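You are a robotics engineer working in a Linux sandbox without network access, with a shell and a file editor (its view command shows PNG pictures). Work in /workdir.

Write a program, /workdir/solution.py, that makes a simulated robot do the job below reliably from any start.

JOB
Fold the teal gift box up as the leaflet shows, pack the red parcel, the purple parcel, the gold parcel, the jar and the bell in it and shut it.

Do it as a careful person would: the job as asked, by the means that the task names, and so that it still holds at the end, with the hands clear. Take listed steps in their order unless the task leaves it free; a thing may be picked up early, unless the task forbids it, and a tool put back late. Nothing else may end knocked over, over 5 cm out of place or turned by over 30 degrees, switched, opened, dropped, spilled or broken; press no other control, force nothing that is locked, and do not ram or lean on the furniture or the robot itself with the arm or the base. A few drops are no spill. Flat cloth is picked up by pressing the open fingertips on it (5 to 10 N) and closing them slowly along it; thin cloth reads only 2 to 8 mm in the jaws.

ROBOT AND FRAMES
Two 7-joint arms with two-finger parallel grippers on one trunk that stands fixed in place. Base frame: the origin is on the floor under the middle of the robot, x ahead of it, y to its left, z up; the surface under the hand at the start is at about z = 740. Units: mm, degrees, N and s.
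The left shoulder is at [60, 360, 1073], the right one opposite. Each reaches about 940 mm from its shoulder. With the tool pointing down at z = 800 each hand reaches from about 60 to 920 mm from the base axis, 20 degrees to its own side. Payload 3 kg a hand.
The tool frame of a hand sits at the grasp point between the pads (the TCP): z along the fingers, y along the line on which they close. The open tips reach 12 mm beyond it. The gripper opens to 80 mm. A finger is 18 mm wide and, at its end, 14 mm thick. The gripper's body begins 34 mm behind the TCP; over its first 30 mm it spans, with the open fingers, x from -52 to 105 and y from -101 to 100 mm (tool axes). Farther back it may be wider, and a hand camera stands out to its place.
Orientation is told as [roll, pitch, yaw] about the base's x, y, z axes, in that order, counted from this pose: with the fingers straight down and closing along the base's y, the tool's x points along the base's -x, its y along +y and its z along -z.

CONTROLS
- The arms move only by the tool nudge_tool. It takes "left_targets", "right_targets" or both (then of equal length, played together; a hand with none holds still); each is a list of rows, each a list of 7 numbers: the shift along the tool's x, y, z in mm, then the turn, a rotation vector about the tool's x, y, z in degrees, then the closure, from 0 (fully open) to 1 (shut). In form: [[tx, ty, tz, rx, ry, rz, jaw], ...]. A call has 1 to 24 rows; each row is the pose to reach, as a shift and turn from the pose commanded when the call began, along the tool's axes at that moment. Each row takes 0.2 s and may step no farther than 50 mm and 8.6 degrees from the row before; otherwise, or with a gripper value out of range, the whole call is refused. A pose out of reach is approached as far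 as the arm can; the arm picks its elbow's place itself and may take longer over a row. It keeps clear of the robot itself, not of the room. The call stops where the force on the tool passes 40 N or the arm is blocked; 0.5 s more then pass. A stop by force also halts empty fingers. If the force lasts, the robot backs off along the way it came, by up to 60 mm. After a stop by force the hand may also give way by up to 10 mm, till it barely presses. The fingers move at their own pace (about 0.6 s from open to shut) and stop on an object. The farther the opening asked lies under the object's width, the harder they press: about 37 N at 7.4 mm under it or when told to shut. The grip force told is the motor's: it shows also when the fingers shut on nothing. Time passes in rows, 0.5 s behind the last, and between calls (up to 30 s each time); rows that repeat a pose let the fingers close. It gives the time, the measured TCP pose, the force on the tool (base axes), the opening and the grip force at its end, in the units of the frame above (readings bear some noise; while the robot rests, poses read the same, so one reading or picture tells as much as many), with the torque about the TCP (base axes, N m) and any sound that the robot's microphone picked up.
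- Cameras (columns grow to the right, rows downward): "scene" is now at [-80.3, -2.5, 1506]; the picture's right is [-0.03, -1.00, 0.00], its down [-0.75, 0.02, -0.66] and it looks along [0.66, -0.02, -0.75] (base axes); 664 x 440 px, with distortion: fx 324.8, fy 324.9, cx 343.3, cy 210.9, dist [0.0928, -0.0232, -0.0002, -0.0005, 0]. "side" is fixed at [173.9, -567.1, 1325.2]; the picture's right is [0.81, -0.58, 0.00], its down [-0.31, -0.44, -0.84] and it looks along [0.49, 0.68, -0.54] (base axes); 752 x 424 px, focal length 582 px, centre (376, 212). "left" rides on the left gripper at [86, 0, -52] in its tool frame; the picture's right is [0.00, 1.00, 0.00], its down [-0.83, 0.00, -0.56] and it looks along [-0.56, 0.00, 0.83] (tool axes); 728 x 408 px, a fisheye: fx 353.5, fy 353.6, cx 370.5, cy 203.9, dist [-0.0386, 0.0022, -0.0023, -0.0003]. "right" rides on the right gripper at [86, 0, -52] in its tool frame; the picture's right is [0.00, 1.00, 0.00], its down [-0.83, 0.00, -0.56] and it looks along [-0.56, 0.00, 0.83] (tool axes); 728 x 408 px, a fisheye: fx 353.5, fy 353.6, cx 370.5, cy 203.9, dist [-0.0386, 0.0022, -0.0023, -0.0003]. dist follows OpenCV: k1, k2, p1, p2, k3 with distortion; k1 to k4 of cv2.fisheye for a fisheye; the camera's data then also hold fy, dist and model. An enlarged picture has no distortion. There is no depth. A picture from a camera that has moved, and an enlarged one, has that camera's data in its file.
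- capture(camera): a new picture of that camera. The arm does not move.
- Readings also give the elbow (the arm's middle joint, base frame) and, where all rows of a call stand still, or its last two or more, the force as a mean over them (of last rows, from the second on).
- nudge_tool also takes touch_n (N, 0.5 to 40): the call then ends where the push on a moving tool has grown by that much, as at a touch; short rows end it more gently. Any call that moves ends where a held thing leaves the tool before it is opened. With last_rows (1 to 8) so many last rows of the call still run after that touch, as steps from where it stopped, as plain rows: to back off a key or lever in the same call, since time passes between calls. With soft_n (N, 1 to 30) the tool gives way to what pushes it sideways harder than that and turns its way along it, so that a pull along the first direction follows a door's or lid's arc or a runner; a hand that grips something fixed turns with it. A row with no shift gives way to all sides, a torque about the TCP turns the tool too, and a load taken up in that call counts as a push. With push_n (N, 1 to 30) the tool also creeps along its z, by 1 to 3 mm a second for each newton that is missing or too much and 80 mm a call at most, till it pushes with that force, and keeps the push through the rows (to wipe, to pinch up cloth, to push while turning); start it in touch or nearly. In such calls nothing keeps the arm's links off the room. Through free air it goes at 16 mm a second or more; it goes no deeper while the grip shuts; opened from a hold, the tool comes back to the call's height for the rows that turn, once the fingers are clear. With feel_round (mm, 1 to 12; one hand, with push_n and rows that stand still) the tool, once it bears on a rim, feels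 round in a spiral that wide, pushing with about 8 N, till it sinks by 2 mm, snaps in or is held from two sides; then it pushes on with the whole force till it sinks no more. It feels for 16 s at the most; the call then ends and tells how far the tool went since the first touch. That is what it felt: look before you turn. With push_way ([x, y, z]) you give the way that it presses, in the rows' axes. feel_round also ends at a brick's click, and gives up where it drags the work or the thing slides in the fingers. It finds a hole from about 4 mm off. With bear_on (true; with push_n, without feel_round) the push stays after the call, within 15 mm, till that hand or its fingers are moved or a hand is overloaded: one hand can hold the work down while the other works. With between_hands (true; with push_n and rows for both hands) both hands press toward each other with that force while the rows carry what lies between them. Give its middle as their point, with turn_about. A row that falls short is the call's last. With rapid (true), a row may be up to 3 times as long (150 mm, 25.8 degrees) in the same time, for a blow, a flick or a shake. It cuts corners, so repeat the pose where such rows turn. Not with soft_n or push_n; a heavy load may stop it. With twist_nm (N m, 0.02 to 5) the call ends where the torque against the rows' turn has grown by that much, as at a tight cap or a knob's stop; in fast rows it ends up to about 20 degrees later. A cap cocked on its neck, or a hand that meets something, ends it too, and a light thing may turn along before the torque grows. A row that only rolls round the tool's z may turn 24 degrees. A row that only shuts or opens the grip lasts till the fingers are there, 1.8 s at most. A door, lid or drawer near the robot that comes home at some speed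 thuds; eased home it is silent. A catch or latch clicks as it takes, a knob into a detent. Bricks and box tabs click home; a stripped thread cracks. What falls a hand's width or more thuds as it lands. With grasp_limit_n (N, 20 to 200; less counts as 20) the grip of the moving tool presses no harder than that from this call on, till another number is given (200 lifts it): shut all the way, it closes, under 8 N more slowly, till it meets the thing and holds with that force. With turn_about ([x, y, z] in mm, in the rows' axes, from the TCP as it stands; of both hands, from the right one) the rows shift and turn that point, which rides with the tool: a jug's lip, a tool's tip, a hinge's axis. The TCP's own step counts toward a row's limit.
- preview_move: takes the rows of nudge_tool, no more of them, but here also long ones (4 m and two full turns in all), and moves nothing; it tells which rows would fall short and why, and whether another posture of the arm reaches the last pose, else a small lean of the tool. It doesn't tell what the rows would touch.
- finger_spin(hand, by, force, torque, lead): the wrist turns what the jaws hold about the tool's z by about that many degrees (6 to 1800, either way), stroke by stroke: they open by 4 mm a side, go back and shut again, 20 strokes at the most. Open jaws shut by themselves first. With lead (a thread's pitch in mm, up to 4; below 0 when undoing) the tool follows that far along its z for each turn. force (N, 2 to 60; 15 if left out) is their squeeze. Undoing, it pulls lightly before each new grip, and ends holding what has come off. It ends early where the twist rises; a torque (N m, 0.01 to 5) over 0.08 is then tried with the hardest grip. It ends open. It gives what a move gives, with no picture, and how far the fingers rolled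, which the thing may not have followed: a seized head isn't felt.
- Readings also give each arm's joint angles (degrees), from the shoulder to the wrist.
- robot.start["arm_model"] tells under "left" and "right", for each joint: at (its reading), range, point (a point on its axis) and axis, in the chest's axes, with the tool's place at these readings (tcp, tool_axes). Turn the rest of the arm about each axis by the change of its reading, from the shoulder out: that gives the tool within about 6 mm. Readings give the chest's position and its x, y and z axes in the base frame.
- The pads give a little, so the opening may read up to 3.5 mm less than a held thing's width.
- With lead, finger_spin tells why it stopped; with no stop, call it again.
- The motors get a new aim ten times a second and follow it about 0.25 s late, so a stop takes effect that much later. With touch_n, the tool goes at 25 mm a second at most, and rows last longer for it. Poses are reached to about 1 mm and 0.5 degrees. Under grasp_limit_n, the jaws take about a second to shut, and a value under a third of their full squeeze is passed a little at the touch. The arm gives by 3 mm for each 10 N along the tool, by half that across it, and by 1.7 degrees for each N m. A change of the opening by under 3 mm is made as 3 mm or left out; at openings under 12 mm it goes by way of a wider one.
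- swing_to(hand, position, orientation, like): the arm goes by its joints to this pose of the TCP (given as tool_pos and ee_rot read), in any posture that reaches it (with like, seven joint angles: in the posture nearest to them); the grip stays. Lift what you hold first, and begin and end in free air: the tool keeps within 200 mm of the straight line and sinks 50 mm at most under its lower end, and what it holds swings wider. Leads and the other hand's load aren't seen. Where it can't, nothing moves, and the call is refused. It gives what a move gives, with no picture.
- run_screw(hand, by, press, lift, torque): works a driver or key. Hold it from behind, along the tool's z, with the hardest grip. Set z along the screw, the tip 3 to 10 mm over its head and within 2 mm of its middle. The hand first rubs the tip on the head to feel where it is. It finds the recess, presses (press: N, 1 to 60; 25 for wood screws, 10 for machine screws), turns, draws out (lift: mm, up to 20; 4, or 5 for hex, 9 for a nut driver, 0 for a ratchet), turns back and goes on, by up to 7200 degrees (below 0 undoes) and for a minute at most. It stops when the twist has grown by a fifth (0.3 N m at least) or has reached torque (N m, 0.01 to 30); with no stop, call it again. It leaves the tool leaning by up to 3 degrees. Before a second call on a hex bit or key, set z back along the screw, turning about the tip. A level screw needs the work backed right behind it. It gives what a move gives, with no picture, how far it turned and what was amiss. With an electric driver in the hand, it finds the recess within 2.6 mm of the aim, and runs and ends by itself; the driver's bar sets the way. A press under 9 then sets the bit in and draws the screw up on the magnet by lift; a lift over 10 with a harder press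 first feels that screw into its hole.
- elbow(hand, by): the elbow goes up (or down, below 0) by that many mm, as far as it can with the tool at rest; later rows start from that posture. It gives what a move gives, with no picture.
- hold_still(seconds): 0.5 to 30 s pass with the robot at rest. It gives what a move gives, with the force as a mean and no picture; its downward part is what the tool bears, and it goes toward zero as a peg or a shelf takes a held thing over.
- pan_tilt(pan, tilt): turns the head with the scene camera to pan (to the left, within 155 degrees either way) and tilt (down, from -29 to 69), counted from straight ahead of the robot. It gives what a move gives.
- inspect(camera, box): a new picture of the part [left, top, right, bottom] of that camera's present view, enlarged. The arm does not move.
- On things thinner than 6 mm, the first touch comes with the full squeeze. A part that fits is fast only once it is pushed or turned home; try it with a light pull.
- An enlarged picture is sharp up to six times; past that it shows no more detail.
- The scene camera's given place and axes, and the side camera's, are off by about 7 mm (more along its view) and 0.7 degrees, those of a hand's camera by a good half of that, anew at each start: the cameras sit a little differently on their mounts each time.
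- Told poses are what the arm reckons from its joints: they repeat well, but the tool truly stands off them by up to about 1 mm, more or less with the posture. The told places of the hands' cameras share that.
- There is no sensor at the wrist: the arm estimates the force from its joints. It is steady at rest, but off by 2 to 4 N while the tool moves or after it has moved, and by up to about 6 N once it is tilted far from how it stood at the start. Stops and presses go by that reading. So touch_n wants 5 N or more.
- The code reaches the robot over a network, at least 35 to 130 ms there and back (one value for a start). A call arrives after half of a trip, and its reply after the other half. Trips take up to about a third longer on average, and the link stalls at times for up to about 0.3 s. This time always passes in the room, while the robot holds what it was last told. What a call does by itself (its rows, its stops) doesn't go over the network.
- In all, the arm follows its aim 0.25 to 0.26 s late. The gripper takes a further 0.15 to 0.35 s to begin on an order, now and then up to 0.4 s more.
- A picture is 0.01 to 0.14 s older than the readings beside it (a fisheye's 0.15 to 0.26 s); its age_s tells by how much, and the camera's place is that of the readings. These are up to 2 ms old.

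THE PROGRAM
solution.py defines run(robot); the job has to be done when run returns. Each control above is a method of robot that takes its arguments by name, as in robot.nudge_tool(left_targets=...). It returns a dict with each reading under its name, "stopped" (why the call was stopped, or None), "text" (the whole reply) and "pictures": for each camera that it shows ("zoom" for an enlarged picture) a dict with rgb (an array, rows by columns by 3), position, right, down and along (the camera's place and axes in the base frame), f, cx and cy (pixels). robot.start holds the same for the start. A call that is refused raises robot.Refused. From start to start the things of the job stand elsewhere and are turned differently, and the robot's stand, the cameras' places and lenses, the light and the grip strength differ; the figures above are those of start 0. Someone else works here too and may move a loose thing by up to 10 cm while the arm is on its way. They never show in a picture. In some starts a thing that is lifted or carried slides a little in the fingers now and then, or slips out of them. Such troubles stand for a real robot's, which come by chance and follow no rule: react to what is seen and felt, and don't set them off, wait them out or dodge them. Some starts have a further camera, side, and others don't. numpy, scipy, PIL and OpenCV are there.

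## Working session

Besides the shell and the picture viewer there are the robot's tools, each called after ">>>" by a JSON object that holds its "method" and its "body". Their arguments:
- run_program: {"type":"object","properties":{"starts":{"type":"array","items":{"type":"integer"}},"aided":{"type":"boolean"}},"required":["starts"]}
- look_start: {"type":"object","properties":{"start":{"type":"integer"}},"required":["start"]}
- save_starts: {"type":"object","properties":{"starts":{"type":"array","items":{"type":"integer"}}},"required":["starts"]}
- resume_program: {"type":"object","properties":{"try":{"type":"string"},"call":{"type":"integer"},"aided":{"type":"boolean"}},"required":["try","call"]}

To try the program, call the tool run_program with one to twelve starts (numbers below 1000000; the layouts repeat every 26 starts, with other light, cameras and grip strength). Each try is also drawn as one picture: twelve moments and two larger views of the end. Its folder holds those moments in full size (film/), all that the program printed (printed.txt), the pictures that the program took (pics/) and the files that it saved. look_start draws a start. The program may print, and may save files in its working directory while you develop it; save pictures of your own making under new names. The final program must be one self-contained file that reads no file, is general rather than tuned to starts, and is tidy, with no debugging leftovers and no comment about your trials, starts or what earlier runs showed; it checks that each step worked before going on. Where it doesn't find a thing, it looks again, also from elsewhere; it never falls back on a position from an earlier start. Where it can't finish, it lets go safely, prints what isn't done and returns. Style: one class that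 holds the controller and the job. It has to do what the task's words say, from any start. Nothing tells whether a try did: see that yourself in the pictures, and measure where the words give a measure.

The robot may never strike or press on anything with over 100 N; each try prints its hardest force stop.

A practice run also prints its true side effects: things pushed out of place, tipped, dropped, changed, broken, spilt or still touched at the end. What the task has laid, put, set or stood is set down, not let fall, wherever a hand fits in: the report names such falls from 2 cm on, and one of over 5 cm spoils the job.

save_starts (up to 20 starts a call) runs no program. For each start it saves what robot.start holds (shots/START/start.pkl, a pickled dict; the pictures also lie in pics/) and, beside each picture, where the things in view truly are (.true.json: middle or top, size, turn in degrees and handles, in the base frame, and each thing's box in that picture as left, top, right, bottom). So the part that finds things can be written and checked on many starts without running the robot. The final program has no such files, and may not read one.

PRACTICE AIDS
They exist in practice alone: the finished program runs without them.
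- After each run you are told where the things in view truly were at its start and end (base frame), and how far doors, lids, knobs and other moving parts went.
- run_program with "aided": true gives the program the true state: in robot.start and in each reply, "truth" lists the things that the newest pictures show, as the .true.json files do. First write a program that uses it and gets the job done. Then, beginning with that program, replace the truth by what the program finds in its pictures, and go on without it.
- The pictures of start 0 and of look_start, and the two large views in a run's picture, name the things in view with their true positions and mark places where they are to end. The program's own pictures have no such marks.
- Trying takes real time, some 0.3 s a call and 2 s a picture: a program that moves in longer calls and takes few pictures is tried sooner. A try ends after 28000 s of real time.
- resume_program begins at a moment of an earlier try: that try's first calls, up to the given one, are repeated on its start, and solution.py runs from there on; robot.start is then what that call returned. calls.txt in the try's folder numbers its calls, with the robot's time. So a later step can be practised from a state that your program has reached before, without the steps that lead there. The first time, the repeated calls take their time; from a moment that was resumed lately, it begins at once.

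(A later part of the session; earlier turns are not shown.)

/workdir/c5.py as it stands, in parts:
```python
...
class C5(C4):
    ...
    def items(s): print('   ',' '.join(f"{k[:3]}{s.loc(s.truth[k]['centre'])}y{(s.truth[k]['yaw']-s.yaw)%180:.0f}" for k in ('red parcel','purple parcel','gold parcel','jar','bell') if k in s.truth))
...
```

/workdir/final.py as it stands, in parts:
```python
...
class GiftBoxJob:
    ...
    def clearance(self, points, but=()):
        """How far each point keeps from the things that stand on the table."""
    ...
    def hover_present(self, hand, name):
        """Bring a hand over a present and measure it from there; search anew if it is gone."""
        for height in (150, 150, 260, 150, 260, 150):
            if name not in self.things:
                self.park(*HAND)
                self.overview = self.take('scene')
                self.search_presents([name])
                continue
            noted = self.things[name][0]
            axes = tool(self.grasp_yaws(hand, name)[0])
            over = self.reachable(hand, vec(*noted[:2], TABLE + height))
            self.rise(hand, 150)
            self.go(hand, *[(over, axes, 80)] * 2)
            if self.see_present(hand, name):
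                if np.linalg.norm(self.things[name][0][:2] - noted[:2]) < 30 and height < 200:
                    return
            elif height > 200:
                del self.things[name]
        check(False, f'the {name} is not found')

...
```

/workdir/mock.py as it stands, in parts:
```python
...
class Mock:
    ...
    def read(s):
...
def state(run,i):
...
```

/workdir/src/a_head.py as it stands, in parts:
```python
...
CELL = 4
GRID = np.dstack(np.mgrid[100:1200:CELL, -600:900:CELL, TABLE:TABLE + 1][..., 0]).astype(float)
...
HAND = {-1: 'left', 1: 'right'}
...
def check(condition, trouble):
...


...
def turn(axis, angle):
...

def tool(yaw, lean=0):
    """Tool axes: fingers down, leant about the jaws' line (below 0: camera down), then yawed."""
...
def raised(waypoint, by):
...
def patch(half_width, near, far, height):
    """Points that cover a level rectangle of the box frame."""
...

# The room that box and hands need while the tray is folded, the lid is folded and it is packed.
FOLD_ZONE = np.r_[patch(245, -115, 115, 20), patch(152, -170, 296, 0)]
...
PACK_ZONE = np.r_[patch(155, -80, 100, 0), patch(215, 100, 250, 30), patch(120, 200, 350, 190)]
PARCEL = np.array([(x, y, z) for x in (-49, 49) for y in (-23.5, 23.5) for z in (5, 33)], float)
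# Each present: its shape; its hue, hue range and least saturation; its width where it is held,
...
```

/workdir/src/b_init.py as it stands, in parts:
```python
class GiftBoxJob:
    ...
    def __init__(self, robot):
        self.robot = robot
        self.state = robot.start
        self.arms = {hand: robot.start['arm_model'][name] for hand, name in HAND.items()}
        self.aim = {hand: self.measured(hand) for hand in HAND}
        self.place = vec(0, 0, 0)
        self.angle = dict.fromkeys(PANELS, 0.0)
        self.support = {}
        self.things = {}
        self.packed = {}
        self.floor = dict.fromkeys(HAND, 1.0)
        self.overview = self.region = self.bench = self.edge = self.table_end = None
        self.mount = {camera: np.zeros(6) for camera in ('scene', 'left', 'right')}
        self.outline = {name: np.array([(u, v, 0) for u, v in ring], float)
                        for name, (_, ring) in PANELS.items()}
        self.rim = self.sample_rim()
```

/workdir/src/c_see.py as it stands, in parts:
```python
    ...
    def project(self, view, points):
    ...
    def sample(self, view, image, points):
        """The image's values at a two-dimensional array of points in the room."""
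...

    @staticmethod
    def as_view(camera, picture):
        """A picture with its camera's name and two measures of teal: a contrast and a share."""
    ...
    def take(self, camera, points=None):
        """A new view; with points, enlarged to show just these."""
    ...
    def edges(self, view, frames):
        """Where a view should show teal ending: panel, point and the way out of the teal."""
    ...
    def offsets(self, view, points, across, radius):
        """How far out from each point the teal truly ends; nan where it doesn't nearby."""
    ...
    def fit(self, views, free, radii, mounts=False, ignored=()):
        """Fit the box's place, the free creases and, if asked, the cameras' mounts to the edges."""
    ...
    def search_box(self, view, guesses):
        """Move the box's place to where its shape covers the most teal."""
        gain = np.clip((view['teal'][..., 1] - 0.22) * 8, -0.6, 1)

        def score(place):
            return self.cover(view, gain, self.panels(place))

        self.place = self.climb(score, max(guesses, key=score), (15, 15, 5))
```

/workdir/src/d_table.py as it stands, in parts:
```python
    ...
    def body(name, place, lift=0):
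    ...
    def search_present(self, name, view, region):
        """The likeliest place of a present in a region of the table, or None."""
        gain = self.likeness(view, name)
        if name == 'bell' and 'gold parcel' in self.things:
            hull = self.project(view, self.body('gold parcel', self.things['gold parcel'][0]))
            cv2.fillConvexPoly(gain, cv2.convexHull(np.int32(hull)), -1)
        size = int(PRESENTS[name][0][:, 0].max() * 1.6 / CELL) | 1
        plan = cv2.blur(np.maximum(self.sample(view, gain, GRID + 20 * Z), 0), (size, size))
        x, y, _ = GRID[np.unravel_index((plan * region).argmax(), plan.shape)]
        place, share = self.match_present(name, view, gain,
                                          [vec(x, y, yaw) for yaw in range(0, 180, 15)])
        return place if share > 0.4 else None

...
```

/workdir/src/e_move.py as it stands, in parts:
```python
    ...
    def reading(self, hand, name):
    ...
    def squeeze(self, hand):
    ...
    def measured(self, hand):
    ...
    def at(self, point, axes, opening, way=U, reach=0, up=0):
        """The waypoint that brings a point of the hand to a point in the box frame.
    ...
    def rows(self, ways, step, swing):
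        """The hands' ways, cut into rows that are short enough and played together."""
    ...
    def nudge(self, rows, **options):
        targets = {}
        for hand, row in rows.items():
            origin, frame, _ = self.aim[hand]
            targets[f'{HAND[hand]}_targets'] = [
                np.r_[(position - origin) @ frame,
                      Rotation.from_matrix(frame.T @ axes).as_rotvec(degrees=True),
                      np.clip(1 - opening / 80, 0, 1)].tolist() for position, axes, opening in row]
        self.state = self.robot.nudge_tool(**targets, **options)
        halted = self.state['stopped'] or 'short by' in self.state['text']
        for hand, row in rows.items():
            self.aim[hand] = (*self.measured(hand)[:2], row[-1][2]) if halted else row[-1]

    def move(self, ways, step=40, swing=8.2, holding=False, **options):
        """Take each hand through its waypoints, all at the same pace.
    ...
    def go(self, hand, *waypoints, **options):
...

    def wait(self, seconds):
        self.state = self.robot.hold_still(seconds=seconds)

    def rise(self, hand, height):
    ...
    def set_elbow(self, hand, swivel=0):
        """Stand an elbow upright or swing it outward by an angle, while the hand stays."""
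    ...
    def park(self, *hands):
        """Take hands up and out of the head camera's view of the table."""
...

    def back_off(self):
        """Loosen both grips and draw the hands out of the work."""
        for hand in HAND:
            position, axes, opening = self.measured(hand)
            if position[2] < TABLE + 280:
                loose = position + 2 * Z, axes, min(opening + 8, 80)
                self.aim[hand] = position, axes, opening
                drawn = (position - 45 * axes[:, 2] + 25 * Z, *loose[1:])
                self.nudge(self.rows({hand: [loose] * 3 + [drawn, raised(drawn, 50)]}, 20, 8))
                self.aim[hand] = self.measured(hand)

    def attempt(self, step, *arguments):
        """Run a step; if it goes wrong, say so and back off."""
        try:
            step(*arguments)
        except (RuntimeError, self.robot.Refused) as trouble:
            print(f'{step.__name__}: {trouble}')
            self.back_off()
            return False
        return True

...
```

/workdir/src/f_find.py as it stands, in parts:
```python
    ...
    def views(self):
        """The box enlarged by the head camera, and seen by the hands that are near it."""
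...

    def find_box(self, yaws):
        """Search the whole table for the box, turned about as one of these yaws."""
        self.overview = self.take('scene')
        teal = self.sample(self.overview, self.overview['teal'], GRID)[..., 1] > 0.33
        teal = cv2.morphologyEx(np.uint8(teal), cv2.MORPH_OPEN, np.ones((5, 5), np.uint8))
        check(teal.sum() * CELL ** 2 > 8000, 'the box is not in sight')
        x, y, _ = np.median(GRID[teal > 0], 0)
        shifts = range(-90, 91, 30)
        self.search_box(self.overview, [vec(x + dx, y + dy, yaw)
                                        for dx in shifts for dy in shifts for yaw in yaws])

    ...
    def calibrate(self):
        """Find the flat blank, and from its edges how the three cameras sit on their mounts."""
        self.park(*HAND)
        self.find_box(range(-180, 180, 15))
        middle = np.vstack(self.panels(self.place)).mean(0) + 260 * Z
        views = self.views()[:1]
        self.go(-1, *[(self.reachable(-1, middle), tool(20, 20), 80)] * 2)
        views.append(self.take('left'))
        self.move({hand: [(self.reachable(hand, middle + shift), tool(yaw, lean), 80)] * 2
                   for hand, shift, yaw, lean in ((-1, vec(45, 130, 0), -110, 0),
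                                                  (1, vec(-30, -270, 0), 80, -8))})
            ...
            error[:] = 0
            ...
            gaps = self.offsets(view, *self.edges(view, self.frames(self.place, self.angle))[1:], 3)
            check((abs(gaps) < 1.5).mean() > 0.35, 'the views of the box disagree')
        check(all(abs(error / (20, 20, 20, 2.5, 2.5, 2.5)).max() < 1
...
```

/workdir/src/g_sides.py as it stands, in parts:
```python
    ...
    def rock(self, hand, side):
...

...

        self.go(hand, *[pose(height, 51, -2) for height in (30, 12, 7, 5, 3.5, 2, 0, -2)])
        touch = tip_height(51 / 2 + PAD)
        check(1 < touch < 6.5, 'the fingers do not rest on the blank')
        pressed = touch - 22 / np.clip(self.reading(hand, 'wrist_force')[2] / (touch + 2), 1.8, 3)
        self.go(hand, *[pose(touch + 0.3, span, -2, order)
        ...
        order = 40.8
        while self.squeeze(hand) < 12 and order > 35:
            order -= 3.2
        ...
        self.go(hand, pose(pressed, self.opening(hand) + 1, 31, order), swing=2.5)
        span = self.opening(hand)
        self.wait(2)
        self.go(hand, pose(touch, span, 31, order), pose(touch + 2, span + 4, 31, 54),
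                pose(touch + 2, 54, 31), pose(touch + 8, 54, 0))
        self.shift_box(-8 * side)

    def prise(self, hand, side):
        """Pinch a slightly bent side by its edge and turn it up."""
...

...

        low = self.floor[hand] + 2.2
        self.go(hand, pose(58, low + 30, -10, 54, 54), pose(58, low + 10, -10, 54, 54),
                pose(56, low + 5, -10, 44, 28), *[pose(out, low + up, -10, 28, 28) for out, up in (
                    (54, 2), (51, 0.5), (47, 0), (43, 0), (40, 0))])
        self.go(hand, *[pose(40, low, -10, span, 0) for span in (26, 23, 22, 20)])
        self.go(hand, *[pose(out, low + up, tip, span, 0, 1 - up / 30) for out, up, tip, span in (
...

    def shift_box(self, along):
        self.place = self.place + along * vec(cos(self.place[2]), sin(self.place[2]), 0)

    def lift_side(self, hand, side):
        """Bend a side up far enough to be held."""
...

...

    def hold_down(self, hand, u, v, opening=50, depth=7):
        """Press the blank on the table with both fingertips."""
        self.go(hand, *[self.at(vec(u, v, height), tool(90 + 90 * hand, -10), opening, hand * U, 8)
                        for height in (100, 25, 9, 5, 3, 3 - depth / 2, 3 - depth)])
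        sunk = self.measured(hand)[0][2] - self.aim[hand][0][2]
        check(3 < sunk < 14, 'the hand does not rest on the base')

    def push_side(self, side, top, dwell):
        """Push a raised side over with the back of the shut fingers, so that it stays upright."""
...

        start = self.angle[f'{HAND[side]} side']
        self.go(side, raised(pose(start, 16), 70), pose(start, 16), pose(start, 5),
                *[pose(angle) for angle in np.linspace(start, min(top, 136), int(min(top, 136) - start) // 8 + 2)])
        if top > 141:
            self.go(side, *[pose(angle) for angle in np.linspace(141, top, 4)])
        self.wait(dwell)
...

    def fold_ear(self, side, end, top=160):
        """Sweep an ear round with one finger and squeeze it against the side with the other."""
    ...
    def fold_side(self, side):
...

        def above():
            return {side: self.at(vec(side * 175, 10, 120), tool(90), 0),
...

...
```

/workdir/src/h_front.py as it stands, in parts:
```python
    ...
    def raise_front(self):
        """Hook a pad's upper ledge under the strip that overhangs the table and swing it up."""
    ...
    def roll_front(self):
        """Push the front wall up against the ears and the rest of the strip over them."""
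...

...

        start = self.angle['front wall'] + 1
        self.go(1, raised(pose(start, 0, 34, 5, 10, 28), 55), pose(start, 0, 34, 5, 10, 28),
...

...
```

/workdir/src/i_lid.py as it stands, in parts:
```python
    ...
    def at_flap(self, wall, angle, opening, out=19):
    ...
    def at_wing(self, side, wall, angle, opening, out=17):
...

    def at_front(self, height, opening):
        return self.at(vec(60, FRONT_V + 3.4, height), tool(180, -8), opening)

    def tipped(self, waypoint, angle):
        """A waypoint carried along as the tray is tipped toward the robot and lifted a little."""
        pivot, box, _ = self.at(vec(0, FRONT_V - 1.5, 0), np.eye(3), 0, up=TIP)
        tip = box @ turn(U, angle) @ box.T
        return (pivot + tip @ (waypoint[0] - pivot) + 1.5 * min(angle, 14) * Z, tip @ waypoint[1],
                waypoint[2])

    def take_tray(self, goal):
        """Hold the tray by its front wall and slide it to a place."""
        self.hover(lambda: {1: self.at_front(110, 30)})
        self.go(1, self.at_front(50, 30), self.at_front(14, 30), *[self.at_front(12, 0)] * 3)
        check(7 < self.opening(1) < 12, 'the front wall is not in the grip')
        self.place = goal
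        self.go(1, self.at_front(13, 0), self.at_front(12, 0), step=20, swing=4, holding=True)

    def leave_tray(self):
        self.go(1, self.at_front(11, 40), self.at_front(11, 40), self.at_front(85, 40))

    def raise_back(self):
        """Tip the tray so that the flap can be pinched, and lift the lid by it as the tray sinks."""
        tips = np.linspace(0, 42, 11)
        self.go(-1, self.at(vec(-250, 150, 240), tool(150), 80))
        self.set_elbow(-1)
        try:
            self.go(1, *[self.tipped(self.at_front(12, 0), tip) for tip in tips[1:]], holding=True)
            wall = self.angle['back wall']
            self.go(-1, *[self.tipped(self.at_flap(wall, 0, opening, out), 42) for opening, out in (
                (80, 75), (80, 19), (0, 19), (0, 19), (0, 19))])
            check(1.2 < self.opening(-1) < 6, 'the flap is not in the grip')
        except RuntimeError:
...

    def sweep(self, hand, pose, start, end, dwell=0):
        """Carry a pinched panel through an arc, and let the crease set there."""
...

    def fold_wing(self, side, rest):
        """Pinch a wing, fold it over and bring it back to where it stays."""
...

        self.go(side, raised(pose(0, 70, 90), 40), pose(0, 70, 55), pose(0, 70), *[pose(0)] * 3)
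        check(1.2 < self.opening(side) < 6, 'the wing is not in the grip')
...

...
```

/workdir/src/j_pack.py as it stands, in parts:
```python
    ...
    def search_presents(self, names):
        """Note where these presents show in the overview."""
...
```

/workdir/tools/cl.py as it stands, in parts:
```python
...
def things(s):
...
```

View /workdir/shots/13/pics/000_scene.png

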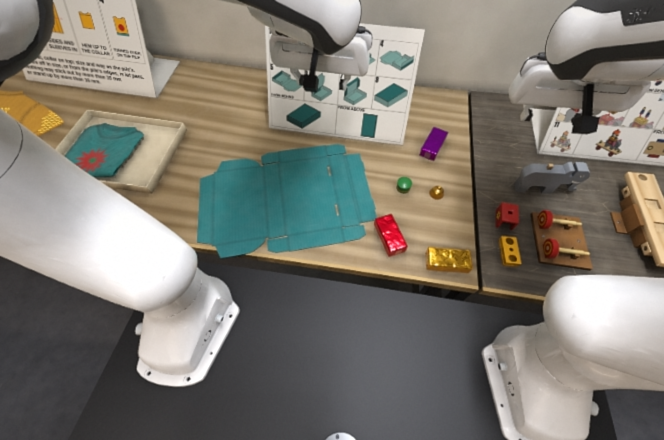

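```bash
cd /workdir; cp -r src /tmp/src_075; python - <<'E'
import re
def sub(f,a,b,n=1):
    s=open(f).read(); assert s.count(a)>=1,(f,a); open(f,'w').write(s.replace(a,b,n))
# ---------------- head
f='src/a_head.py'
s=open(f).read()
i=s.index('# The room that box and hands need'); j=s.index('PARCEL = ')
s=s[:i]+'''def beyond(value, low, high):
    """How far a value lies outside a range."""
    return abs(value - np.clip(value, low, high))


# Where the box should lie for each stage: the room that it and the hands need, how far in from
# the table's edge, the best x and y, and for points (hand, u, v) how far from that shoulder.
FOLDING = dict(zone=np.r_[patch(245, -115, 115, 20), patch(152, -170, 296, 0)],
               depth=(60, 135), ideal=(490, 190),
               reach={(1, 0, 0): (0, 785), (-1, -105, -123): (290, 900)})
LIDDING = dict(zone=np.r_[patch(135, -90, 296, 0), patch(255, 150, 290, 20)],
               depth=(45, 260), ideal=(490, 180), reach={(1, 0, 0): (0, 785)})
PACKING = dict(zone=np.r_[patch(155, -80, 100, 0), patch(215, 100, 250, 30),
                          patch(120, 200, 290, 170)],
               depth=(80, 260), ideal=(490, 150), reach={(1, 0, 6): (0, 780)})
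SHUTTING = dict(zone=np.r_[patch(170, -130, 130, 0), patch(120, 200, 290, 150)],
                depth=(80, 260), ideal=(490, 190), reach={(-1, 15, 85): (0, 680)})
'''+s[j:]
s=s.replace("        self.overview = self.region = self.bench = self.edge = self.table_end = None","")
open(f,'w').write(s)
sub('src/b_init.py','self.overview = self.region = self.bench = self.edge = self.table_end = None','self.overview = self.edge = self.table_end = None\n        self.locked = False')
# ---------------- see
sub('src/c_see.py','''        """Move the box's place to where its shape covers the most teal."""
        gain = np.clip((view['teal'][..., 1] - 0.22) * 8, -0.6, 1)
''','''        """Move the box's place to where its shape covers the most teal and the least wood."""
        gain = np.interp(view['teal'][..., 1], (-0.25, -0.1, 0.2, 0.35), (-1, -0.2, -0.2, 1))
''')
sub('src/d_table.py','''        if name == 'bell' and 'gold parcel' in self.things:
            hull = self.project(view, self.body('gold parcel', self.things['gold parcel'][0]))
''','''        if name == 'bell' and 'gold parcel' in self.things:
            hull = self.project(view, self.body('gold parcel', self.things['gold parcel'][0], 2))
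''')
# ---------------- move
sub('src/e_move.py','''    def wait(self, seconds):''','''    def lower(self, hand, waypoint):
        """Feel down to a waypoint; tells how far over it the hand has met something.

        The force reading wavers in motion, so a touch counts only if it comes twice at one height.
        """
        met = np.inf
        while True:
            self.nudge(self.rows({hand: [waypoint]}, 3, 8), touch_n=9)
            over, stop = self.aim[hand][0][2] - waypoint[0][2], self.state['stopped']
            check('left the tool' not in (stop or ''), stop)
            if not stop or over < 1 or met - over < 2:
                return max(over, 0)
            met = over

    def wait(self, seconds):''')
sub('src/e_move.py','''    def back_off(self):
        """Loosen both grips and draw the hands out of the work."""
        for hand in HAND:''','''    def back_off(self, *hands):
        """Loosen the grips and draw the hands out of the work."""
        for hand in hands:''')
sub('src/e_move.py','            self.back_off()','            self.back_off(*HAND)')
# ---------------- find
f='src/f_find.py'
s=open(f).read()
i=s.index('    def find_box'); j=s.index('    @staticmethod\n    def reachable')
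s=s[:i]+'''    def find_blank(self):
        """Search the whole table for the flat blank."""
        self.overview = self.take('scene')
        teal = self.sample(self.overview, self.overview['teal'], GRID)[..., 1] > 0.33
        teal = cv2.morphologyEx(np.uint8(teal), cv2.MORPH_OPEN, np.ones((5, 5), np.uint8))
        check(teal.sum() * CELL ** 2 > 8000, 'the box is not in sight')
        self.place = np.median(GRID[teal > 0], 0) * (1, 1, 0)
        self.search_box(self.overview, self.around(90, range(-180, 180, 15)))

    def around(self, distance, turns):
        shifts = range(-distance, distance + 1, 30)
        return [self.place + (x, y, yaw) for x in shifts for y in shifts for yaw in turns]

    def match_box(self, views, creases):
        """Fit the place, then each crease within its range; tells the share of edges found."""
        self.fit(views, [], (16, 12, 8, 5), ignored=creases)
        for name, (low, high) in creases.items():
            def support(angle):
                frames = self.frames(self.place, {**self.angle, name: angle})
                gaps = np.concatenate([self.offsets(view, *self.edges(view, frames)[1:], 3)
                                       for view in views])
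                return np.nansum(1 - (gaps / 3) ** 2) - abs(angle - self.angle[name]) / 20

            self.angle[name] = max(np.linspace(low, high, int((high - low) / 4) + 1), key=support)
        found, expected = self.fit(views, list(creases), (5, 4, 3, 3))
        return found / max(expected, 100)

    def distance(self, place):
        """How far the box is from a place, a degree counting as 3 mm."""
        return np.linalg.norm((self.place - place) * (1, 1, 3))

    def look(self, creases=None):
        """Measure the box's place and some creases anew; tells how far the box has moved."""
        before, angle = self.place, dict(self.angle)
        fits = [(self.match_box(self.views(), creases or {}), self.place, self.angle)]
        if fits[0][0] < 0.45:
            self.place, self.angle, self.overview = before, angle, self.take('scene')
            self.search_box(self.overview, self.around(120, range(-36, 37, 12)))
            if self.distance(fits[0][1]) > 12:
                fits.append((self.match_box(self.views(), creases or {}), self.place, self.angle))
        share, self.place, self.angle = max(fits, key=lambda fit: fit[0])
        check(share > 0.2, 'the box is not seen well')
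        return self.distance(before)

    def confirm(self):
        """Look once more, just before a touch, that the box is still where it was measured."""
        before = self.place
        check(self.look() < 9, 'the box has been moved')
        self.place = before

    def hover(self, ways, creases=None, swivel=0):
        """Bring hands to the waypoints that ways() gives, and measure the box from there."""
        self.move({hand: [waypoint] * 2 for hand, waypoint in ways.items()})
        for hand in ways:
            self.set_elbow(hand, swivel)
        check(self.look(creases) < 35, 'the box has been moved')

'''+s[j:]
s=s.replace("self.find_box(range(-180, 180, 15))","self.find_blank()").replace("> 0.35, 'the views","> 0.25, 'the views").replace("the waypoints that ways() gives, and","waypoints over the box, and").replace("and measure the box from there","and measure it from there")
open(f,'w').write(s)
E
grep -n "sh0" runs/075_*/log.txt | sed 's/.*sh0\.\([0-9]*\).*/\1/' | sort -n | uniq -c | tr '\n' ' '; grep -h " look" runs/075_*/log.txt | sed 's/.* d(\([^)]*\)).*/\1/' | awk '{d=sqrt($1*$1+$2*$2+9*$3*$3); if(d>9) printf "%d ", d}'; echo; W=125 ./f 75_2 216 232; W=125 ./f 75_5 143 151
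```

```text
      2 01       3 02       1 30       1 35       1 40       4 41       2 43       5 44       1 45       2 46       1 47       4 48       7 49      11 50       9 51       5 52       4 53       7 54       8 55       7 56       5 57       1 58       8 59       4 60       5 61       3 62       2 64       1 67       1 71       1 72       3 73       1 78 11 25 13 30 18 10 16 14 16 12 11 12 13 9 126 
#143 t252 raise_front:883 R(29 -123 6) F(-0 -1 1) w79.9 g0 WT-0 FW0 IW-0 LB88 BW0 RF90 LS92 LID0 LF88
#144 t256 raise_front:884 R(32 -38 98) F(-0 -8 2) w79.9 g0 LB88 IW5 BW0 WT7 FW91 RF90 LS92 LID0 RS92
#145 t258 raise_front:885 R(29 -146 134) F(1 -2 1) w79.9 g0 LB88 BW0 IW1 WT1 LS92 LID0 FW44 LW1 RB89
#146 t261 roll_front:901 R(33 -101 96) F(0 -4 -1) w36.7 g0 LB88 IW5 BW0 WT6 FW91 RF90 LS92 LID0 LW1
#147 t263 roll_front:907 R(32 -66 68) F(0 -7 3) w36.4 g0 WT60 IW12 LB88 BW0 FW91 RF108 LS92 LID-0 RS92
#148 t264 roll_front:907 R(32 -62 56) F(1 -4 7) w37.1 g0 WT80 IW11 FW91 LB88 BW0 RF108 LS92 RS92 LID-0
#149 t264 roll_front:907 R(32 -61 52) F(3 -6 17) w37.4 g0 WT89 IW11 FW91 LB88 BW0 RF107 LS92 RS92 LID-0
#150 t266 roll_front:907 R(31 -57 55) F(-1 -2 4) w37.1 g0 WT93 IW8 FW91 LB88 BW0 RF97 LS92 RS92 LID-0
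 #150 roll_front:907 STOP row 2 (right hand): the force on the tool passed its limit at 43 N (the readings are from after the
#151 t268 back_off:570 L(-57 84 136) F(0 -0 -2) w79.6 g0 WT92 IW8 FW91 RF91 RS92 LB88 LF91 BW0 RB89
```

```bash
cd /workdir; for s in 0 2 4 9 10; do echo "= $s"; grep -E "roll_front|lock_front" runs/075_start$s/full.txt | head -17 | sed 's/ q([^)]*)//g; s/\(LS\|RS\|BW\|LID\|LB\|RB\|LW\|RW\)-*[0-9]* *//g; s/_front//; s/ t[0-9]*//' | cut -c1-100; done
```

```text
= 0
#146 roll:901 R(33 -100 96) F(-1 -3 -2) w36.4 g0 IW3 WT4 FW90 RF90 
#147 roll:907 R(33 -66 68) F(1 -7 3) w35.8 g0 WT59 IW13 FW91 RF101 
#148 roll:907 R(32 -62 55) F(3 -3 5) w36.4 g0 WT83 IW10 FW91 RF101 
#149 roll:907 R(32 -62 50) F(6 -5 20) w36.7 g0 WT93 IW13 FW91 RF101 
#150 roll:907 R(33 -59 34) F(1 3 5) w36.7 g1 IW41 WT98 FW91 RF93 
#153 lock:917 R(30 -62 28) F(0 -1 0) w20.7 g27 IW63 FW89 WT95 RF90 LF90 
  #153 lock:917 STOP stopped in row 7 (right hand):he held thing left the tool; the commanded pose i
#154 lock:917 R(29 -62 28) F(3 0 7) w20.7 g27 IW64 FW89 WT95 RF90 LF90 
#155 lock:919 R(29 -66 28) F(-1 4 8) w20.4 g36 IW67 FW89 WT92 RF90 LF90 
#156 lock:924 R(29 -68 28) F(1 -1 7) w14.0 g35 FW89 IW94 WT75 RF90 LF90 
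#157 lock:924 R(29 -66 29) F(-1 0 9) w11.8 g36 IW108 FW90 WT72 RF90 LF90 
#158 lock:924 R(29 -72 28) F(-1 1 5) w9.0 g26 IW108 FW90 WT72 RF90 LF90 
#159 lock:927 R(29 -68 28) F(2 1 11) w9.2 g15 IW105 FW90 WT75 RF90 LF90 
#160 lock:930 R(29 -67 23) F(3 2 19) w9.5 g16 heard: click, click FW90 IW99 WT81 RF90 LF90 
#161 lock:932 R(31 -69 101) F(-1 -0 -1) w30.2 g0 WT81 IW98 FW89 RF90 LF90 
= 2
#145 roll:901 R(33 -100 97) F(2 -4 -1) w36.7 g0 IW4 WT5 FW90 RF90 
#146 roll:907 R(32 -66 69) F(1 -7 3) w36.4 g0 WT56 IW12 FW91 RF102 
#147 roll:907 R(32 -63 57) F(1 -5 6) w36.7 g0 WT79 IW11 FW91 RF102 
#148 roll:907 R(32 -62 51) F(3 -4 15) w37.2 g0 WT92 IW11 FW91 RF102 
#149 roll:907 R(32 -60 36) F(-0 -1 8) w37.6 g0 WT98 IW38 FW91 RF93 
#152 lock:917 R(29 -60 31) F(0 0 1) w21.8 g6 IW56 FW91 WT99 RF91 LF91 
  #152 lock:917 STOP stopped in row 6 (right hand):he held thing left the tool; the commanded pose i
#153 lock:917 R(29 -60 31) F(-0 5 13) w21.8 g5 IW56 FW90 WT99 RF91 LF91 
#154 lock:919 R(29 -65 30) F(-0 5 13) w20.6 g26 IW59 FW89 WT98 RF90 LF90 
#155 lock:924 R(29 -69 30) F(2 -3 8) w19.0 g29 IW62 FW89 WT96 RF90 LF90 
#156 lock:924 R(28 -63 32) F(0 -3 11) w23.1 g29 IW70 FW91 WT89 RF92 LF92 
#157 lock:924 R(28 -67 30) F(-2 -2 6) w15.0 g29 FW89 IW88 WT79 RF90 LF90 
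#158 lock:924 R(29 -64 31) F(-0 1 9) w18.2 g28 IW94 FW91 WT74 RF92 LF92 
#159 lock:924 R(28 -70 30) F(0 -3 8) w10.9 g28 IW105 FW90 WT70 RF90 LF90 
#160 lock:927 R(28 -68 30) F(-0 2 9) w11.1 g18 IW105 FW90 WT70 RF90 LF90 
#161 lock:930 R(28 -70 22) F(1 -1 15) w10.4 g16 FW90 IW108 WT70 RF90 LF90 
#162 lock:930 R(28 -70 21) F(4 -2 21) w10.4 g16 FW90 IW108 WT70 RF90 LF90 
= 4
#147 roll:901 R(33 -101 96) F(1 -3 -3) w36.3 g0 IW4 WT6 FW91 RF90 
#148 roll:907 R(32 -66 70) F(5 -4 3) w35.9 g0 WT58 IW12 FW91 RF108 
#149 roll:907 R(32 -62 57) F(1 -3 6) w36.5 g0 WT78 IW11 FW91 RF106 
#150 roll:907 R(32 -61 50) F(4 -1 12) w36.9 g1 WT92 IW12 FW91 RF102 
#151 roll:907 R(32 -61 37) F(0 -1 6) w36.9 g0 WT99 IW37 FW91 RF93 
#154 lock:917 R(30 -61 29) F(-1 -1 2) w22.2 g10 IW57 FW90 WT98 RF91 LF91 
  #154 lock:917 STOP stopped in row 7 (right hand):he held thing left the tool; the commanded pose i
#155 lock:917 R(29 -62 29) F(2 1 8) w22.0 g10 IW57 FW90 WT98 RF90 LF90 
#156 lock:919 R(29 -66 29) F(3 2 8) w20.5 g25 IW62 FW89 WT97 RF90 LF90 
#157 lock:924 R(28 -69 30) F(4 -2 6) w19.2 g27 IW63 FW89 WT96 RF90 LF90 
#158 lock:924 R(28 -63 31) F(1 -2 7) w23.4 g30 IW71 FW91 WT88 RF93 LF93 
#159 lock:924 R(28 -67 30) F(2 -3 9) w14.1 g26 IW92 FW89 WT77 RF90 LF90 
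#160 lock:924 R(29 -65 30) F(2 -1 7) w15.6 g26 IW104 FW91 WT69 RF92 LF92 
#161 lock:924 R(29 -70 29) F(0 -0 4) w8.9 g30 IW109 FW90 WT71 RF90 LF90 
#162 lock:927 R(29 -68 29) F(-0 1 6) w9.3 g13 IW106 FW90 WT74 RF90 LF90 
#163 lock:930 R(28 -68 22) F(4 0 16) w9.5 g13 heard: click, click FW90 IW99 WT82 RF90 LF90 
#164 lock:932 R(30 -70 102) F(2 -2 -1) w30.4 g0 WT81 IW98 FW89 RF90 LF90 
= 9
#197 roll:901 R(33 -101 97) F(-2 -3 -1) w36.6 g0 IW4 WT5 FW90 RF90 
#198 roll:907 R(32 -66 68) F(-0 -5 3) w36.2 g0 WT58 IW13 FW91 RF102 
#199 roll:907 R(32 -62 57) F(-1 -3 6) w36.6 g0 WT80 IW10 FW91 RF102 
#200 roll:907 R(32 -62 50) F(2 -1 14) w37.1 g1 WT93 IW12 FW91 RF101 
#201 roll:907 R(33 -59 36) F(-3 4 5) w37.2 g1 IW38 WT98 FW91 RF93 
#204 lock:917 R(30 -60 30) F(0 1 1) w21.8 g8 IW57 FW90 WT98 RF91 LF91 
  #204 lock:917 STOP stopped in row 6 (right hand):he held thing left the tool; the commanded pose i
#205 lock:917 R(29 -60 30) F(2 5 12) w21.8 g8 IW57 FW90 WT98 RF91 LF90 
#206 lock:919 R(29 -67 30) F(1 3 12) w19.7 g35 IW62 FW89 WT96 RF90 LF90 
#207 lock:924 R(28 -69 31) F(-1 -1 10) w14.5 g34 FW89 IW90 WT78 RF90 LF90 
#208 lock:924 R(29 -66 30) F(2 -3 10) w11.7 g36 IW109 FW90 WT71 RF90 LF90 
#209 lock:924 R(28 -73 30) F(0 1 10) w9.2 g27 IW109 FW90 WT71 RF90 LF90 
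#210 lock:927 R(28 -69 30) F(0 3 10) w9.2 g18 IW108 FW90 WT72 RF90 LF90 
#211 lock:930 R(28 -68 27) F(6 2 23) w9.4 g19 heard: click, click IW100 FW90 WT80 RF90 LF90 
#212 lock:932 R(30 -70 102) F(-1 1 0) w30.3 g0 WT80 IW99 FW89 RF90 LF90 
= 10
#215 roll:901 R(33 -101 96) F(0 -2 -2) w36.8 g0 IW3 WT4 FW90 RF90 
#216 roll:907 R(32 -66 69) F(1 -3 1) w36.1 g0 WT58 IW12 FW91 RF102 
#217 roll:907 R(32 -62 56) F(2 -2 4) w37.0 g0 WT81 IW11 FW91 RF102 
#218 roll:907 R(32 -61 50) F(6 -0 12) w37.5 g0 WT92 IW12 FW91 RF101 
#219 roll:907 R(33 -59 35) F(2 4 4) w37.8 g1 IW38 WT98 FW91 RF93 
#222 lock:917 R(30 -61 30) F(2 2 -0) w22.3 g5 IW56 FW90 WT99 RF91 LF91 
  #222 lock:917 STOP stopped in row 7 (right hand):he held thing left the tool; the commanded pose i
#223 lock:917 R(29 -62 29) F(5 3 11) w22.3 g6 IW56 FW90 WT99 RF91 LF91 
#224 lock:919 R(29 -67 29) F(-0 5 6) w21.3 g19 IW59 FW90 WT98 RF90 LF90 
#225 lock:924 R(29 -69 28) F(3 -1 5) w19.9 g20 FW89 IW61 WT97 RF90 LF90 
#226 lock:924 R(28 -63 30) F(0 1 8) w24.3 g21 IW68 FW90 WT90 RF90 LF90 
#227 lock:924 R(28 -67 29) F(0 -2 5) w18.6 g20 IW71 FW88 WT90 RF90 LF90 
#228 lock:924 R(29 -64 31) F(3 -1 9) w22.6 g21 IW78 FW90 WT84 RF90 LF90 
#229 lock:924 R(28 -68 28) F(2 -2 4) w16.6 g20 IW82 FW88 WT83 RF90 LF90 
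#230 lock:924 R(28 -64 31) F(3 0 8) w20.4 g21 IW88 FW91 WT77 RF90 LF90 
#231 lock:924 R(28 -69 29) F(1 1 4) w14.1 g20 IW94 FW89 WT76 RF90 LF90 
#232 lock:924 R(29 -66 29) F(3 -2 8) w17.8 g21 IW98 FW91 WT72 RF90 LF90 
```

```bash
cd /workdir; python - <<'E'
def sub(f,a,b,n=1):
    s=open(f).read(); assert s.count(a)>=1,(f,a); open(f,'w').write(s.replace(a,b,n))
def block(f,a,b,new):
    s=open(f).read(); i=s.index(a); j=s.index(b,i) if b else len(s); open(f,'w').write(s[:i]+new+s[j:]); return s[i:j]
sub('src/b_init.py','self.locked = False','self.clicks = 0')
sub('src/e_move.py',"        halted = self.state","        self.clicks += self.state['text'].count('click')\n        halted = self.state")
sub('src/f_find.py','    def hover(self, ways, creases=None, swivel=0):','''    def shift_box(self, along):
        self.place = self.place + along * vec(cos(self.place[2]), sin(self.place[2]), 0)

    def hover(self, ways, creases=None, swivel=0):''')
g='src/g_sides.py'
block(g,'    def shift_box','    def lift_side','')
sub(g,'''        self.go(hand, *[pose(height, 51, -2) for height in (30, 12, 7, 5, 3.5, 2, 0, -2)])
''','''        self.go(hand, pose(30, 51, -2))
        self.confirm()
        self.go(hand, *[pose(height, 51, -2) for height in (12, 7, 5, 3.5, 2, 0, -2)])
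''')
sub(g,"pressed = touch - 22 /","pressed = touch - 24 /")
sub(g,"while self.squeeze(hand) < 12 and","while self.squeeze(hand) < 14 and")
sub(g,'''        span = self.opening(hand)
        self.wait(2)
''','''        span, held = self.opening(hand), self.squeeze(hand) > 3
        self.wait(2)
''')
sub(g,'''        self.shift_box(-8 * side)
''','''        self.shift_box(-8 * side)
        check(held, "the side's edge has slipped off the finger")
''')
sub(g,'''        self.go(hand, pose(58, low + 30, -10, 54, 54), pose(58, low + 10, -10, 54, 54),
                pose(56, low + 5, -10, 44, 28), *[pose(out, low + up, -10, 28, 28) for out, up in (
                    (54, 2), (51, 0.5), (47, 0), (43, 0), (40, 0))])
''','''        self.go(hand, pose(58, low + 30, -10, 54, 54))
        self.confirm()
        self.go(hand, pose(58, low + 10, -10, 54, 54), pose(56, low + 5, -10, 44, 28),
                *[pose(out, low + up, -10, 28, 28)
                  for out, up in ((54, 2), (51, 0.5), (47, 0), (43, 0), (40, 0))])
''')
block(g,'    def lift_side','    def hold_down','''    def hover_side(self, hand, side):
        """Bring a hand over a side; tells the side's angle."""
        name = f'{HAND[side]} side'
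        self.hover({hand: self.at(vec(side * 135, 0, 105), tool(90 * hand), 54)},
                   {name: (0, max(self.angle[name] + 10, 72))}, SWIVEL)
        return self.angle[name]

    def lift_side(self, side):
        """Bend a side up far enough to be held; the first one is bent where the blank lies."""
        self.settle(FOLDING)
        hand, _ = self.handiest([(side, side * SIDE_U), (-side, side * SIDE_U)], self.place)
        rocked = False
        for _ in range(6):
            angle = self.hover_side(hand, side)
            if angle > 38:
                return
            if angle > (9 if rocked else 17):
                rocked = False
                self.attempt(self.prise, hand, side)
            else:
                rocked = self.attempt(self.rock, hand, side)
        check(False, f'the {HAND[side]} side does not come up')

''')
sub(g,'''        self.go(hand, *[self.at(vec(u, v, height), tool(90 + 90 * hand, -10), opening, hand * U, 8)
                        for height in (100, 25, 9, 5, 3, 3 - depth / 2, 3 - depth)])
''','''        def pose(height):
            return self.at(vec(u, v, height), tool(90 + 90 * hand, -10), opening, hand * U, 8)

        self.go(hand, pose(100), pose(55))
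        self.confirm()
        self.go(hand, *map(pose, (25, 9, 5, 3, 3 - depth / 2, 3 - depth)))
''')
sub(g,"'the hand does not rest on the base')\n","'the hand does not rest on the base')\n        self.confirm()\n")
block(g,'        def above():',None,'''        def hover():
            creases = {wall: (25, 100)}
            if self.angle[wall] > 70:
                creases.update(dict.fromkeys(ears.values(), (-60, 100)))
            self.hover({side: self.at(vec(side * 175, 10, 120), tool(90), 0),
                        -side: self.at(vec(-side * 75, 10, 110), tool(90 - 90 * side, -10), 50)},
                       creases, SWIVEL)

        if self.angle[wall] < 38:
            self.lift_side(side)
        self.settle(FOLDING)
        hover()
        check(self.angle[wall] > 36, f'the {wall} lies too flat')
        self.hold_down(-side, -side * 55, 10)
        if self.angle[wall] < 83:
            self.push_side(side, 158 if self.angle[wall] < 75 else 125, 8)
        for end, ear in ears.items():
            if self.angle[ear] < 83:
                self.fold_ear(side, end)
        self.push_side(side, 108, 0.5)
        self.rise(-side, 110)
        hover()
        check(self.angle[wall] > 82 and all(self.angle[ear] > 82 for ear in ears.values()),
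              f'the {wall} or one of its ears has sprung back')
''')
sub(g,"        start = self.angle[f'{HAND[side]} side']\n        self.go(side, raised(pose(start, 16), 70), pose(start, 16), pose(start, 5),\n                *[pose(angle) for angle in np.linspace(start, min(top, 136), int(min(top, 136) - start) // 8 + 2)])",
"        start, end = min(self.angle[f'{HAND[side]} side'], 84), min(top, 136)\n        self.go(side, raised(pose(start, 16), 70), pose(start, 16), pose(start, 5),\n                *map(pose, np.linspace(start, end, int(end - start) // 8 + 2)))")
sub(g,"*[pose(angle) for angle in np.linspace(141, top, 4)])","*map(pose, np.linspace(141, top, 4)))")
open('src/f_place.py','w').write('''
    # ------------------------------------------------------------------ placing the box

    def zone_margin(self, zone, places):
        """How far points given in the box frame keep from other things, at each place."""
        return np.array([self.clearance(zone @ turn(Z, yaw).T + vec(x, y, TABLE), [*BOX, *self.packed]).min()
                         for x, y, yaw in places])

    @staticmethod
    def stretch(hand, u, v, places):
        """How far a point of the box is from a shoulder, at each place."""
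        x, y, yaw = np.transpose(places)
        return np.hypot(x + u * cos(yaw) - v * sin(yaw) - SHOULDER[hand][0],
                        y + u * sin(yaw) + v * cos(yaw) - SHOULDER[hand][1])

    def handiest(self, grips, *places, v=0):
        """Of some pairs of hand and u, the first that is in easy reach at all these places."""
        return min(grips, key=lambda grip: beyond(self.stretch(*grip, v, places), 335, 765).max())

    def best_place(self, zone, depth, ideal, reach):
        """The place that suits a stage best; the box's own one, if that is nearly as good."""
        places = np.array([self.place] + [(x, y, -90) for x in self.edge + np.arange(depth[0], depth[1] + 1, 5)
                                          for y in range(0, 440, 8)])
        cost = (10 * np.maximum(14 - self.zone_margin(zone, places), 0)
                + 8 * (beyond(places[:, 0] - self.edge, *depth) + beyond(places[:, 2], -94, -86))
                + 0.3 * np.linalg.norm(places[:, :2] - ideal, axis=1)
                + sum(4 * beyond(self.stretch(*point, places), *span) for point, span in reach.items()))
        best = places[cost.argmin()]
        return self.place if cost[0] < cost.min() + 45 or self.distance(best) < 14 else best

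    def path_to(self, goal, hand, side):
        """Places from the box's own to a goal, bowed so as to keep clear of other things."""
        count = int(max(abs(goal[2] - self.place[2]) / 6, self.distance(goal) / 25)) + 2
        share = np.linspace(0, 1, count + 1)[1:, None]
        zone = self.rim[1][self.rim[3]]

        def cost(path):
            cramp = np.maximum(330 - self.stretch(hand, side * SIDE_U, 0, path), 0)
            brush = np.maximum(20 - self.zone_margin(zone, path), 0)
            overhang = np.maximum(self.edge + 50 - path[:, 0], 0)
            detour = abs(np.diff([self.place, *path], axis=0))
            return (5 * brush + cramp + overhang).sum() + 0.1 * detour.sum()

        return min((self.place + (goal - self.place) * share + sin(180 * share) * (dx, dy, 0)
                    for dx in range(-120, 61, 30) for dy in range(-60, 91, 30)), key=cost)

    def drag(self, hand, side, goal):
        """Hold the blank by a raised side and take it to a place."""
        def pose(out, height, opening):
            return self.at(vec(side * (SIDE_U + out), 0, height), tool(90 * hand), opening)

        angle = self.hover_side(hand, side)
        check(angle > 36, f'the {HAND[side]} side lies too flat')
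        middle = SIDE_HEIGHT * cos(angle) / 2 - 4
        self.go(hand, pose(middle, 55, 64))
        self.confirm()
        self.go(hand, pose(middle, 36, 64), pose(middle, 14, 64))
        self.go(hand, *[pose(middle * share, height, 0) for share, height in (
            (0.8, 14), (0.6, 14), (0.4, 17), (0.2, 21), (0, 25), (0, 28))])
        check(1.2 < self.opening(hand) < 7, 'the side is not in the grip')
        waypoints = []
        for self.place in self.path_to(goal, hand, side):
            waypoints.append(pose(0, 31, 0))
        self.go(hand, *waypoints, pose(0, 27, 0), pose(0, 25, 0), step=25, holding=True)
        self.go(hand, pose(0, 25, 40), pose(0, 25, 40), pose(0, 100, 40))
        self.shift_box(-5 * side * (angle < 75))
        self.angle[f'{HAND[side]} side'] = max(angle, 59)

    def at_front(self, hand, height, opening):
        return self.at(vec(60 * hand, FRONT_V + 3.4, height), tool(90 + 90 * hand, -8), opening)

    def take_tray(self, hand, height):
        """Grip the tray by its locked front wall, with the fingertips at a height."""
        opening = 21 if self.packed else 30
        self.hover({hand: self.at_front(hand, 110, opening)})
        self.go(hand, self.at_front(hand, 55, opening))
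        self.confirm()
        self.go(hand, self.at_front(hand, height + 2, opening), *[self.at_front(hand, height, 0)] * 3)
        check(7 < self.opening(hand) < 12, 'the front wall is not in the grip')

    def slide(self, hand, goal):
        """Hold the tray by its front wall and take it to a place."""
        self.take_tray(hand, 26)
        self.place = goal
        self.go(hand, self.at_front(hand, 27, 0), self.at_front(hand, 26, 0), step=16, swing=3, holding=True)
        self.go(hand, *[self.at_front(hand, height, 21) for height in (25.5, 25.5, 25.5, 85)])

    def settle(self, stage):
        """See where everything stands now, and move the box till it lies well for a stage."""
        for _ in range(4):
            self.park(*HAND)
            self.look()
            self.search_presents()
            sides = [side for side in HAND if self.angle[f'{HAND[side]} side'] > 36]
            goal = self.best_place(**stage)
            if goal is self.place or not sides:
                return
            if self.clicks:
                hand, _ = self.handiest([(1, 60), (-1, -60)], self.place, goal, v=FRONT_V)
                self.slide(hand, goal)
            else:
                hand, u = self.handiest([(way * side, side * SIDE_U) for way in (1, -1) for side in sides],
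                                        self.place, goal)
                self.drag(hand, np.sign(u), goal)
        check(False, 'the box does not stay in its place')
''')
# ---------------- front
h='src/h_front.py'
block(h,'        start = self.angle[\'front wall\'] + 1',None,'''        def curled(curl):
            length, tip = (np.interp(curl, (46, 70, 80, 100, 112, 124, 135), values) for values in (
                (35, 36, 27, 27, 28, 31, 36), (5, 12, 16, 16, 12, 6, 0)))
            return pose(90, curl, length, tip, 10 * (curl < 75), -3)

        start = self.angle['front wall'] + 1
        bent = np.clip(self.angle['wall top'] + self.angle['inner wall'], 0, 92)
        self.go(1, raised(pose(start, bent, 34, 5, 10, 28), 55), pose(start, bent, 34, 5, 10, 28),
                pose(start, bent, 34, 5, 10, 5),
                *[pose(wall, bent + 8, 34, 5, 10) for wall in np.linspace(min(start + 10, 90), 90, 5)])
        self.go(1, *[curled(curl) for curl in (22, 34, 46, 58, 70, 80, 90, 100) if curl > bent + 7])
        self.angle.update({'front wall': 50, 'wall top': 55, 'inner wall': 5})
        curl = 106
        for _ in range(14):
            self.go(1, curled(curl), step=8)
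            force = self.reading(1, 'wrist_force')[2]
            if force > 12:
                self.go(1, *[curled(94)] * 4)
            elif curl == 135:
                self.angle.update({'front wall': 89, 'wall top': 90, 'inner wall': 50})
                return
            curl = min(curl + 6 * (force < 24), 135)
        check(False, 'the strip is jammed on an ear')

    def lock_front(self):
        """Squeeze the inner wall against the front wall and press its tabs into their slots."""
        def pose(span, height, opening, tip=0):
            return self.at(vec(30, FRONT_V - 1.5 + span / 2, height), turn(U, tip) @ tool(180), opening)

        self.go(1, pose(37, 21, 37), pose(33, 17, 30), pose(30, 13, 30), pose(30, 10, 30))
        self.go(1, pose(27, 11, 23), pose(24, 11, 23), pose(23, 11, 23))
        self.go(1, pose(20, 12, 0), pose(17, 12, 0), pose(15, 12, 0), pose(13, 12, 0))
        for cycles in (10, 4, 4):
            for tip in (12, -12) * cycles:
                if self.opening(1) < 9.7:
                    break
                self.go(1, pose(self.opening(1), 14, 0, tip), swing=6)
            self.go(1, pose(10, 12, 6.5), pose(10, 12, 6.5), swing=6)
            for height in (2, -1):
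                if self.clicks < 2:
                    self.go(1, pose(10, height, 6.5), step=2)
            if self.clicks >= 2:
                break
            self.go(1, pose(10, 12, 6.5), pose(10, 14, 0, 12), pose(10, 14, 0, -12), swing=6)
        self.go(1, pose(10, 11, 6.5), pose(10, 12, 30), pose(10, 12, 30), pose(10, 90, 30))
        self.angle.update({'front wall': 89.5, 'wall top': 84, 'inner wall': 96})
        check(self.clicks, 'the tabs have not clicked')

    def fold_front(self):
        """Roll the front strip over the ears, while the left hand holds the back of the base."""
        creases = {'front wall': (0, 92)}
        if self.angle['wall top']:
            creases.update({'wall top': (0, 100), 'inner wall': (0, 100)})
        self.settle(FOLDING)
        self.hover({1: self.at(vec(90, -150, 130), tool(180, -14), 80),
                    -1: self.at(vec(-80, 60, 110), tool(0, -10), 80)}, creases, SWIVEL)
        self.hold_down(-1, -55, 82, 80, 8)
        if self.angle['front wall'] < 30:
            self.raise_front()
            self.look({'front wall': (0, 60)})
            check(self.angle['front wall'] > 30, 'the front wall has not come up')
        self.roll_front()
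        self.rise(-1, 100)
        self.go(-1, self.at(vec(-220, 60, 130), tool(0), 80))
        self.lock_front()
''')
# ---------------- lid
l='src/i_lid.py'
block(l,'    def at_front','    def sweep','''    def tipped(self, waypoint, angle):
        """A waypoint carried along as the tray is tipped, lifted a little and drawn into reach."""
        pivot, box, _ = self.at(vec(0, FRONT_V - 1.5, 0), np.eye(3), 0, up=TIP)
        tip = box @ turn(U, angle) @ box.T
        shift = vec(min(500 - self.place[0], 0) * angle / 42, 0, 1.5 * min(angle, 14))
        return pivot + tip @ (waypoint[0] - pivot) + shift, tip @ waypoint[1], waypoint[2]

    def raise_back(self):
        """Tip the tray so that the flap can be pinched, and lift the lid by it as the tray sinks."""
        wall, flap = self.angle['back wall'], self.angle['flap']
        tips = np.linspace(0, max(42 - wall, 0), 11)
        try:
            self.go(1, *[self.tipped(self.at_front(1, 12, 0), tip) for tip in tips], holding=True)
            self.go(-1, *[self.tipped(self.at_flap(wall, flap, opening, out), tips[-1]) for opening, out
                          in ((80, 75), (80, 19), (0, 19), (0, 19), (0, 19))])
            check(1.2 < self.opening(-1) < 6, 'the flap is not in the grip')
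        except RuntimeError:
            self.back_off(-1)
            if self.opening(1) > 7:
                self.go(1, self.at_front(1, 14, 0), self.at_front(1, 11, 0), step=10, swing=4)
            raise
        self.move({1: [self.tipped(self.at_front(1, 12 - (tip == 0), 0), tip) for tip in tips[::-1]],
                   -1: [self.tipped(self.at_flap(angle, flap, 0), tip)
                        for angle, tip in zip(np.linspace(wall, 62, 11), tips[::-1])]})
        self.angle['back wall'] = 40
        self.sweep(-1, lambda angle: self.at_flap(angle, flap, 0), 62, 94, 3)
        self.sweep(-1, lambda angle: self.at_flap(angle, flap, 0), 94, 59)

''')
block(l,'        self.go(side, raised(pose(0, 70, 90)',None,'''        start = self.angle[f'{HAND[side]} wing']
        self.go(side, raised(pose(start, 70, 90), 40), pose(start, 70, 55), pose(start, 70), *[pose(start)] * 3)
        check(1.2 < self.opening(side) < 6, 'the wing is not in the grip')
        self.angle[f'{HAND[side]} wing'] = 52
        self.sweep(side, pose, start, 94, 3)
        self.sweep(side, pose, 94, rest)

    def fold_lid(self):
        """Bend the back wall up and fold the flap and both wings; one hand always holds the lid."""
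        folds = dict.fromkeys(('flap', 'left wing', 'right wing'), (0, 76))
        self.settle(LIDDING)
        if self.angle['back wall']:
            self.hover({1: self.at_front(1, 110, 30)}, {'back wall': (0, 60), **folds})
        self.go(-1, self.at(vec(-250, min(150, 650 - self.place[0]), 240), tool(150), 80))
        self.set_elbow(-1)
        self.take_tray(1, 12)
        self.raise_back()
        flap, self.angle['flap'] = self.angle['flap'], 60
        self.sweep(-1, lambda angle: self.at_flap(59, angle, 0), flap, 108, 3)
        self.sweep(-1, lambda angle: self.at_flap(59, angle, 0), 108, 62)
        self.sweep(-1, lambda wall: self.at_flap(wall, 62, 0), 59, 49)
        self.go(1, *[self.at_front(1, height, 40) for height in (11, 11, 85)],
                self.at(vec(220, 0, 170), tool(150, -20), 70))
        self.set_elbow(1)
        self.fold_wing(1, 53)
        self.go(-1, self.at_flap(49, 62, 30), self.at_flap(49, 62, 30), self.at_flap(49, 62, 30, 60),
                self.at(vec(-230, 150, 250), tool(60), 70))
        self.set_elbow(-1)
        self.fold_wing(-1, 78)
        self.go(-1, *[self.at_wing(-1, 49, 78, 50, out) for out in (17, 17, 60)],
                self.at(vec(-250, 100, 270), tool(20), 70))
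        self.go(1, *[self.at_wing(1, 45, 53, opening, out)
                     for opening, out in ((0, 17), (30, 17), (30, 17), (30, 70))])
        self.hover({1: self.at(vec(150, -40, 170), tool(140), 60)}, {'back wall': (20, 60), **folds})
        check(min(self.angle[name] for name in folds) > 35, 'the flap or a wing has not stayed folded')
''')
E
sed -n 1,200p src/j_pack.py | head -5; grep -n "prise\|rock" runs/075_start9/log.txt | head -3
```

```text
    # ------------------------------------------------------------------ packing

    def search_presents(self, names):
        """Note where these presents show in the overview."""
7:#16 t19 rock -1 -1
9:#27 t36 prise -1 -1
10:!! prise: the side has slipped out
```

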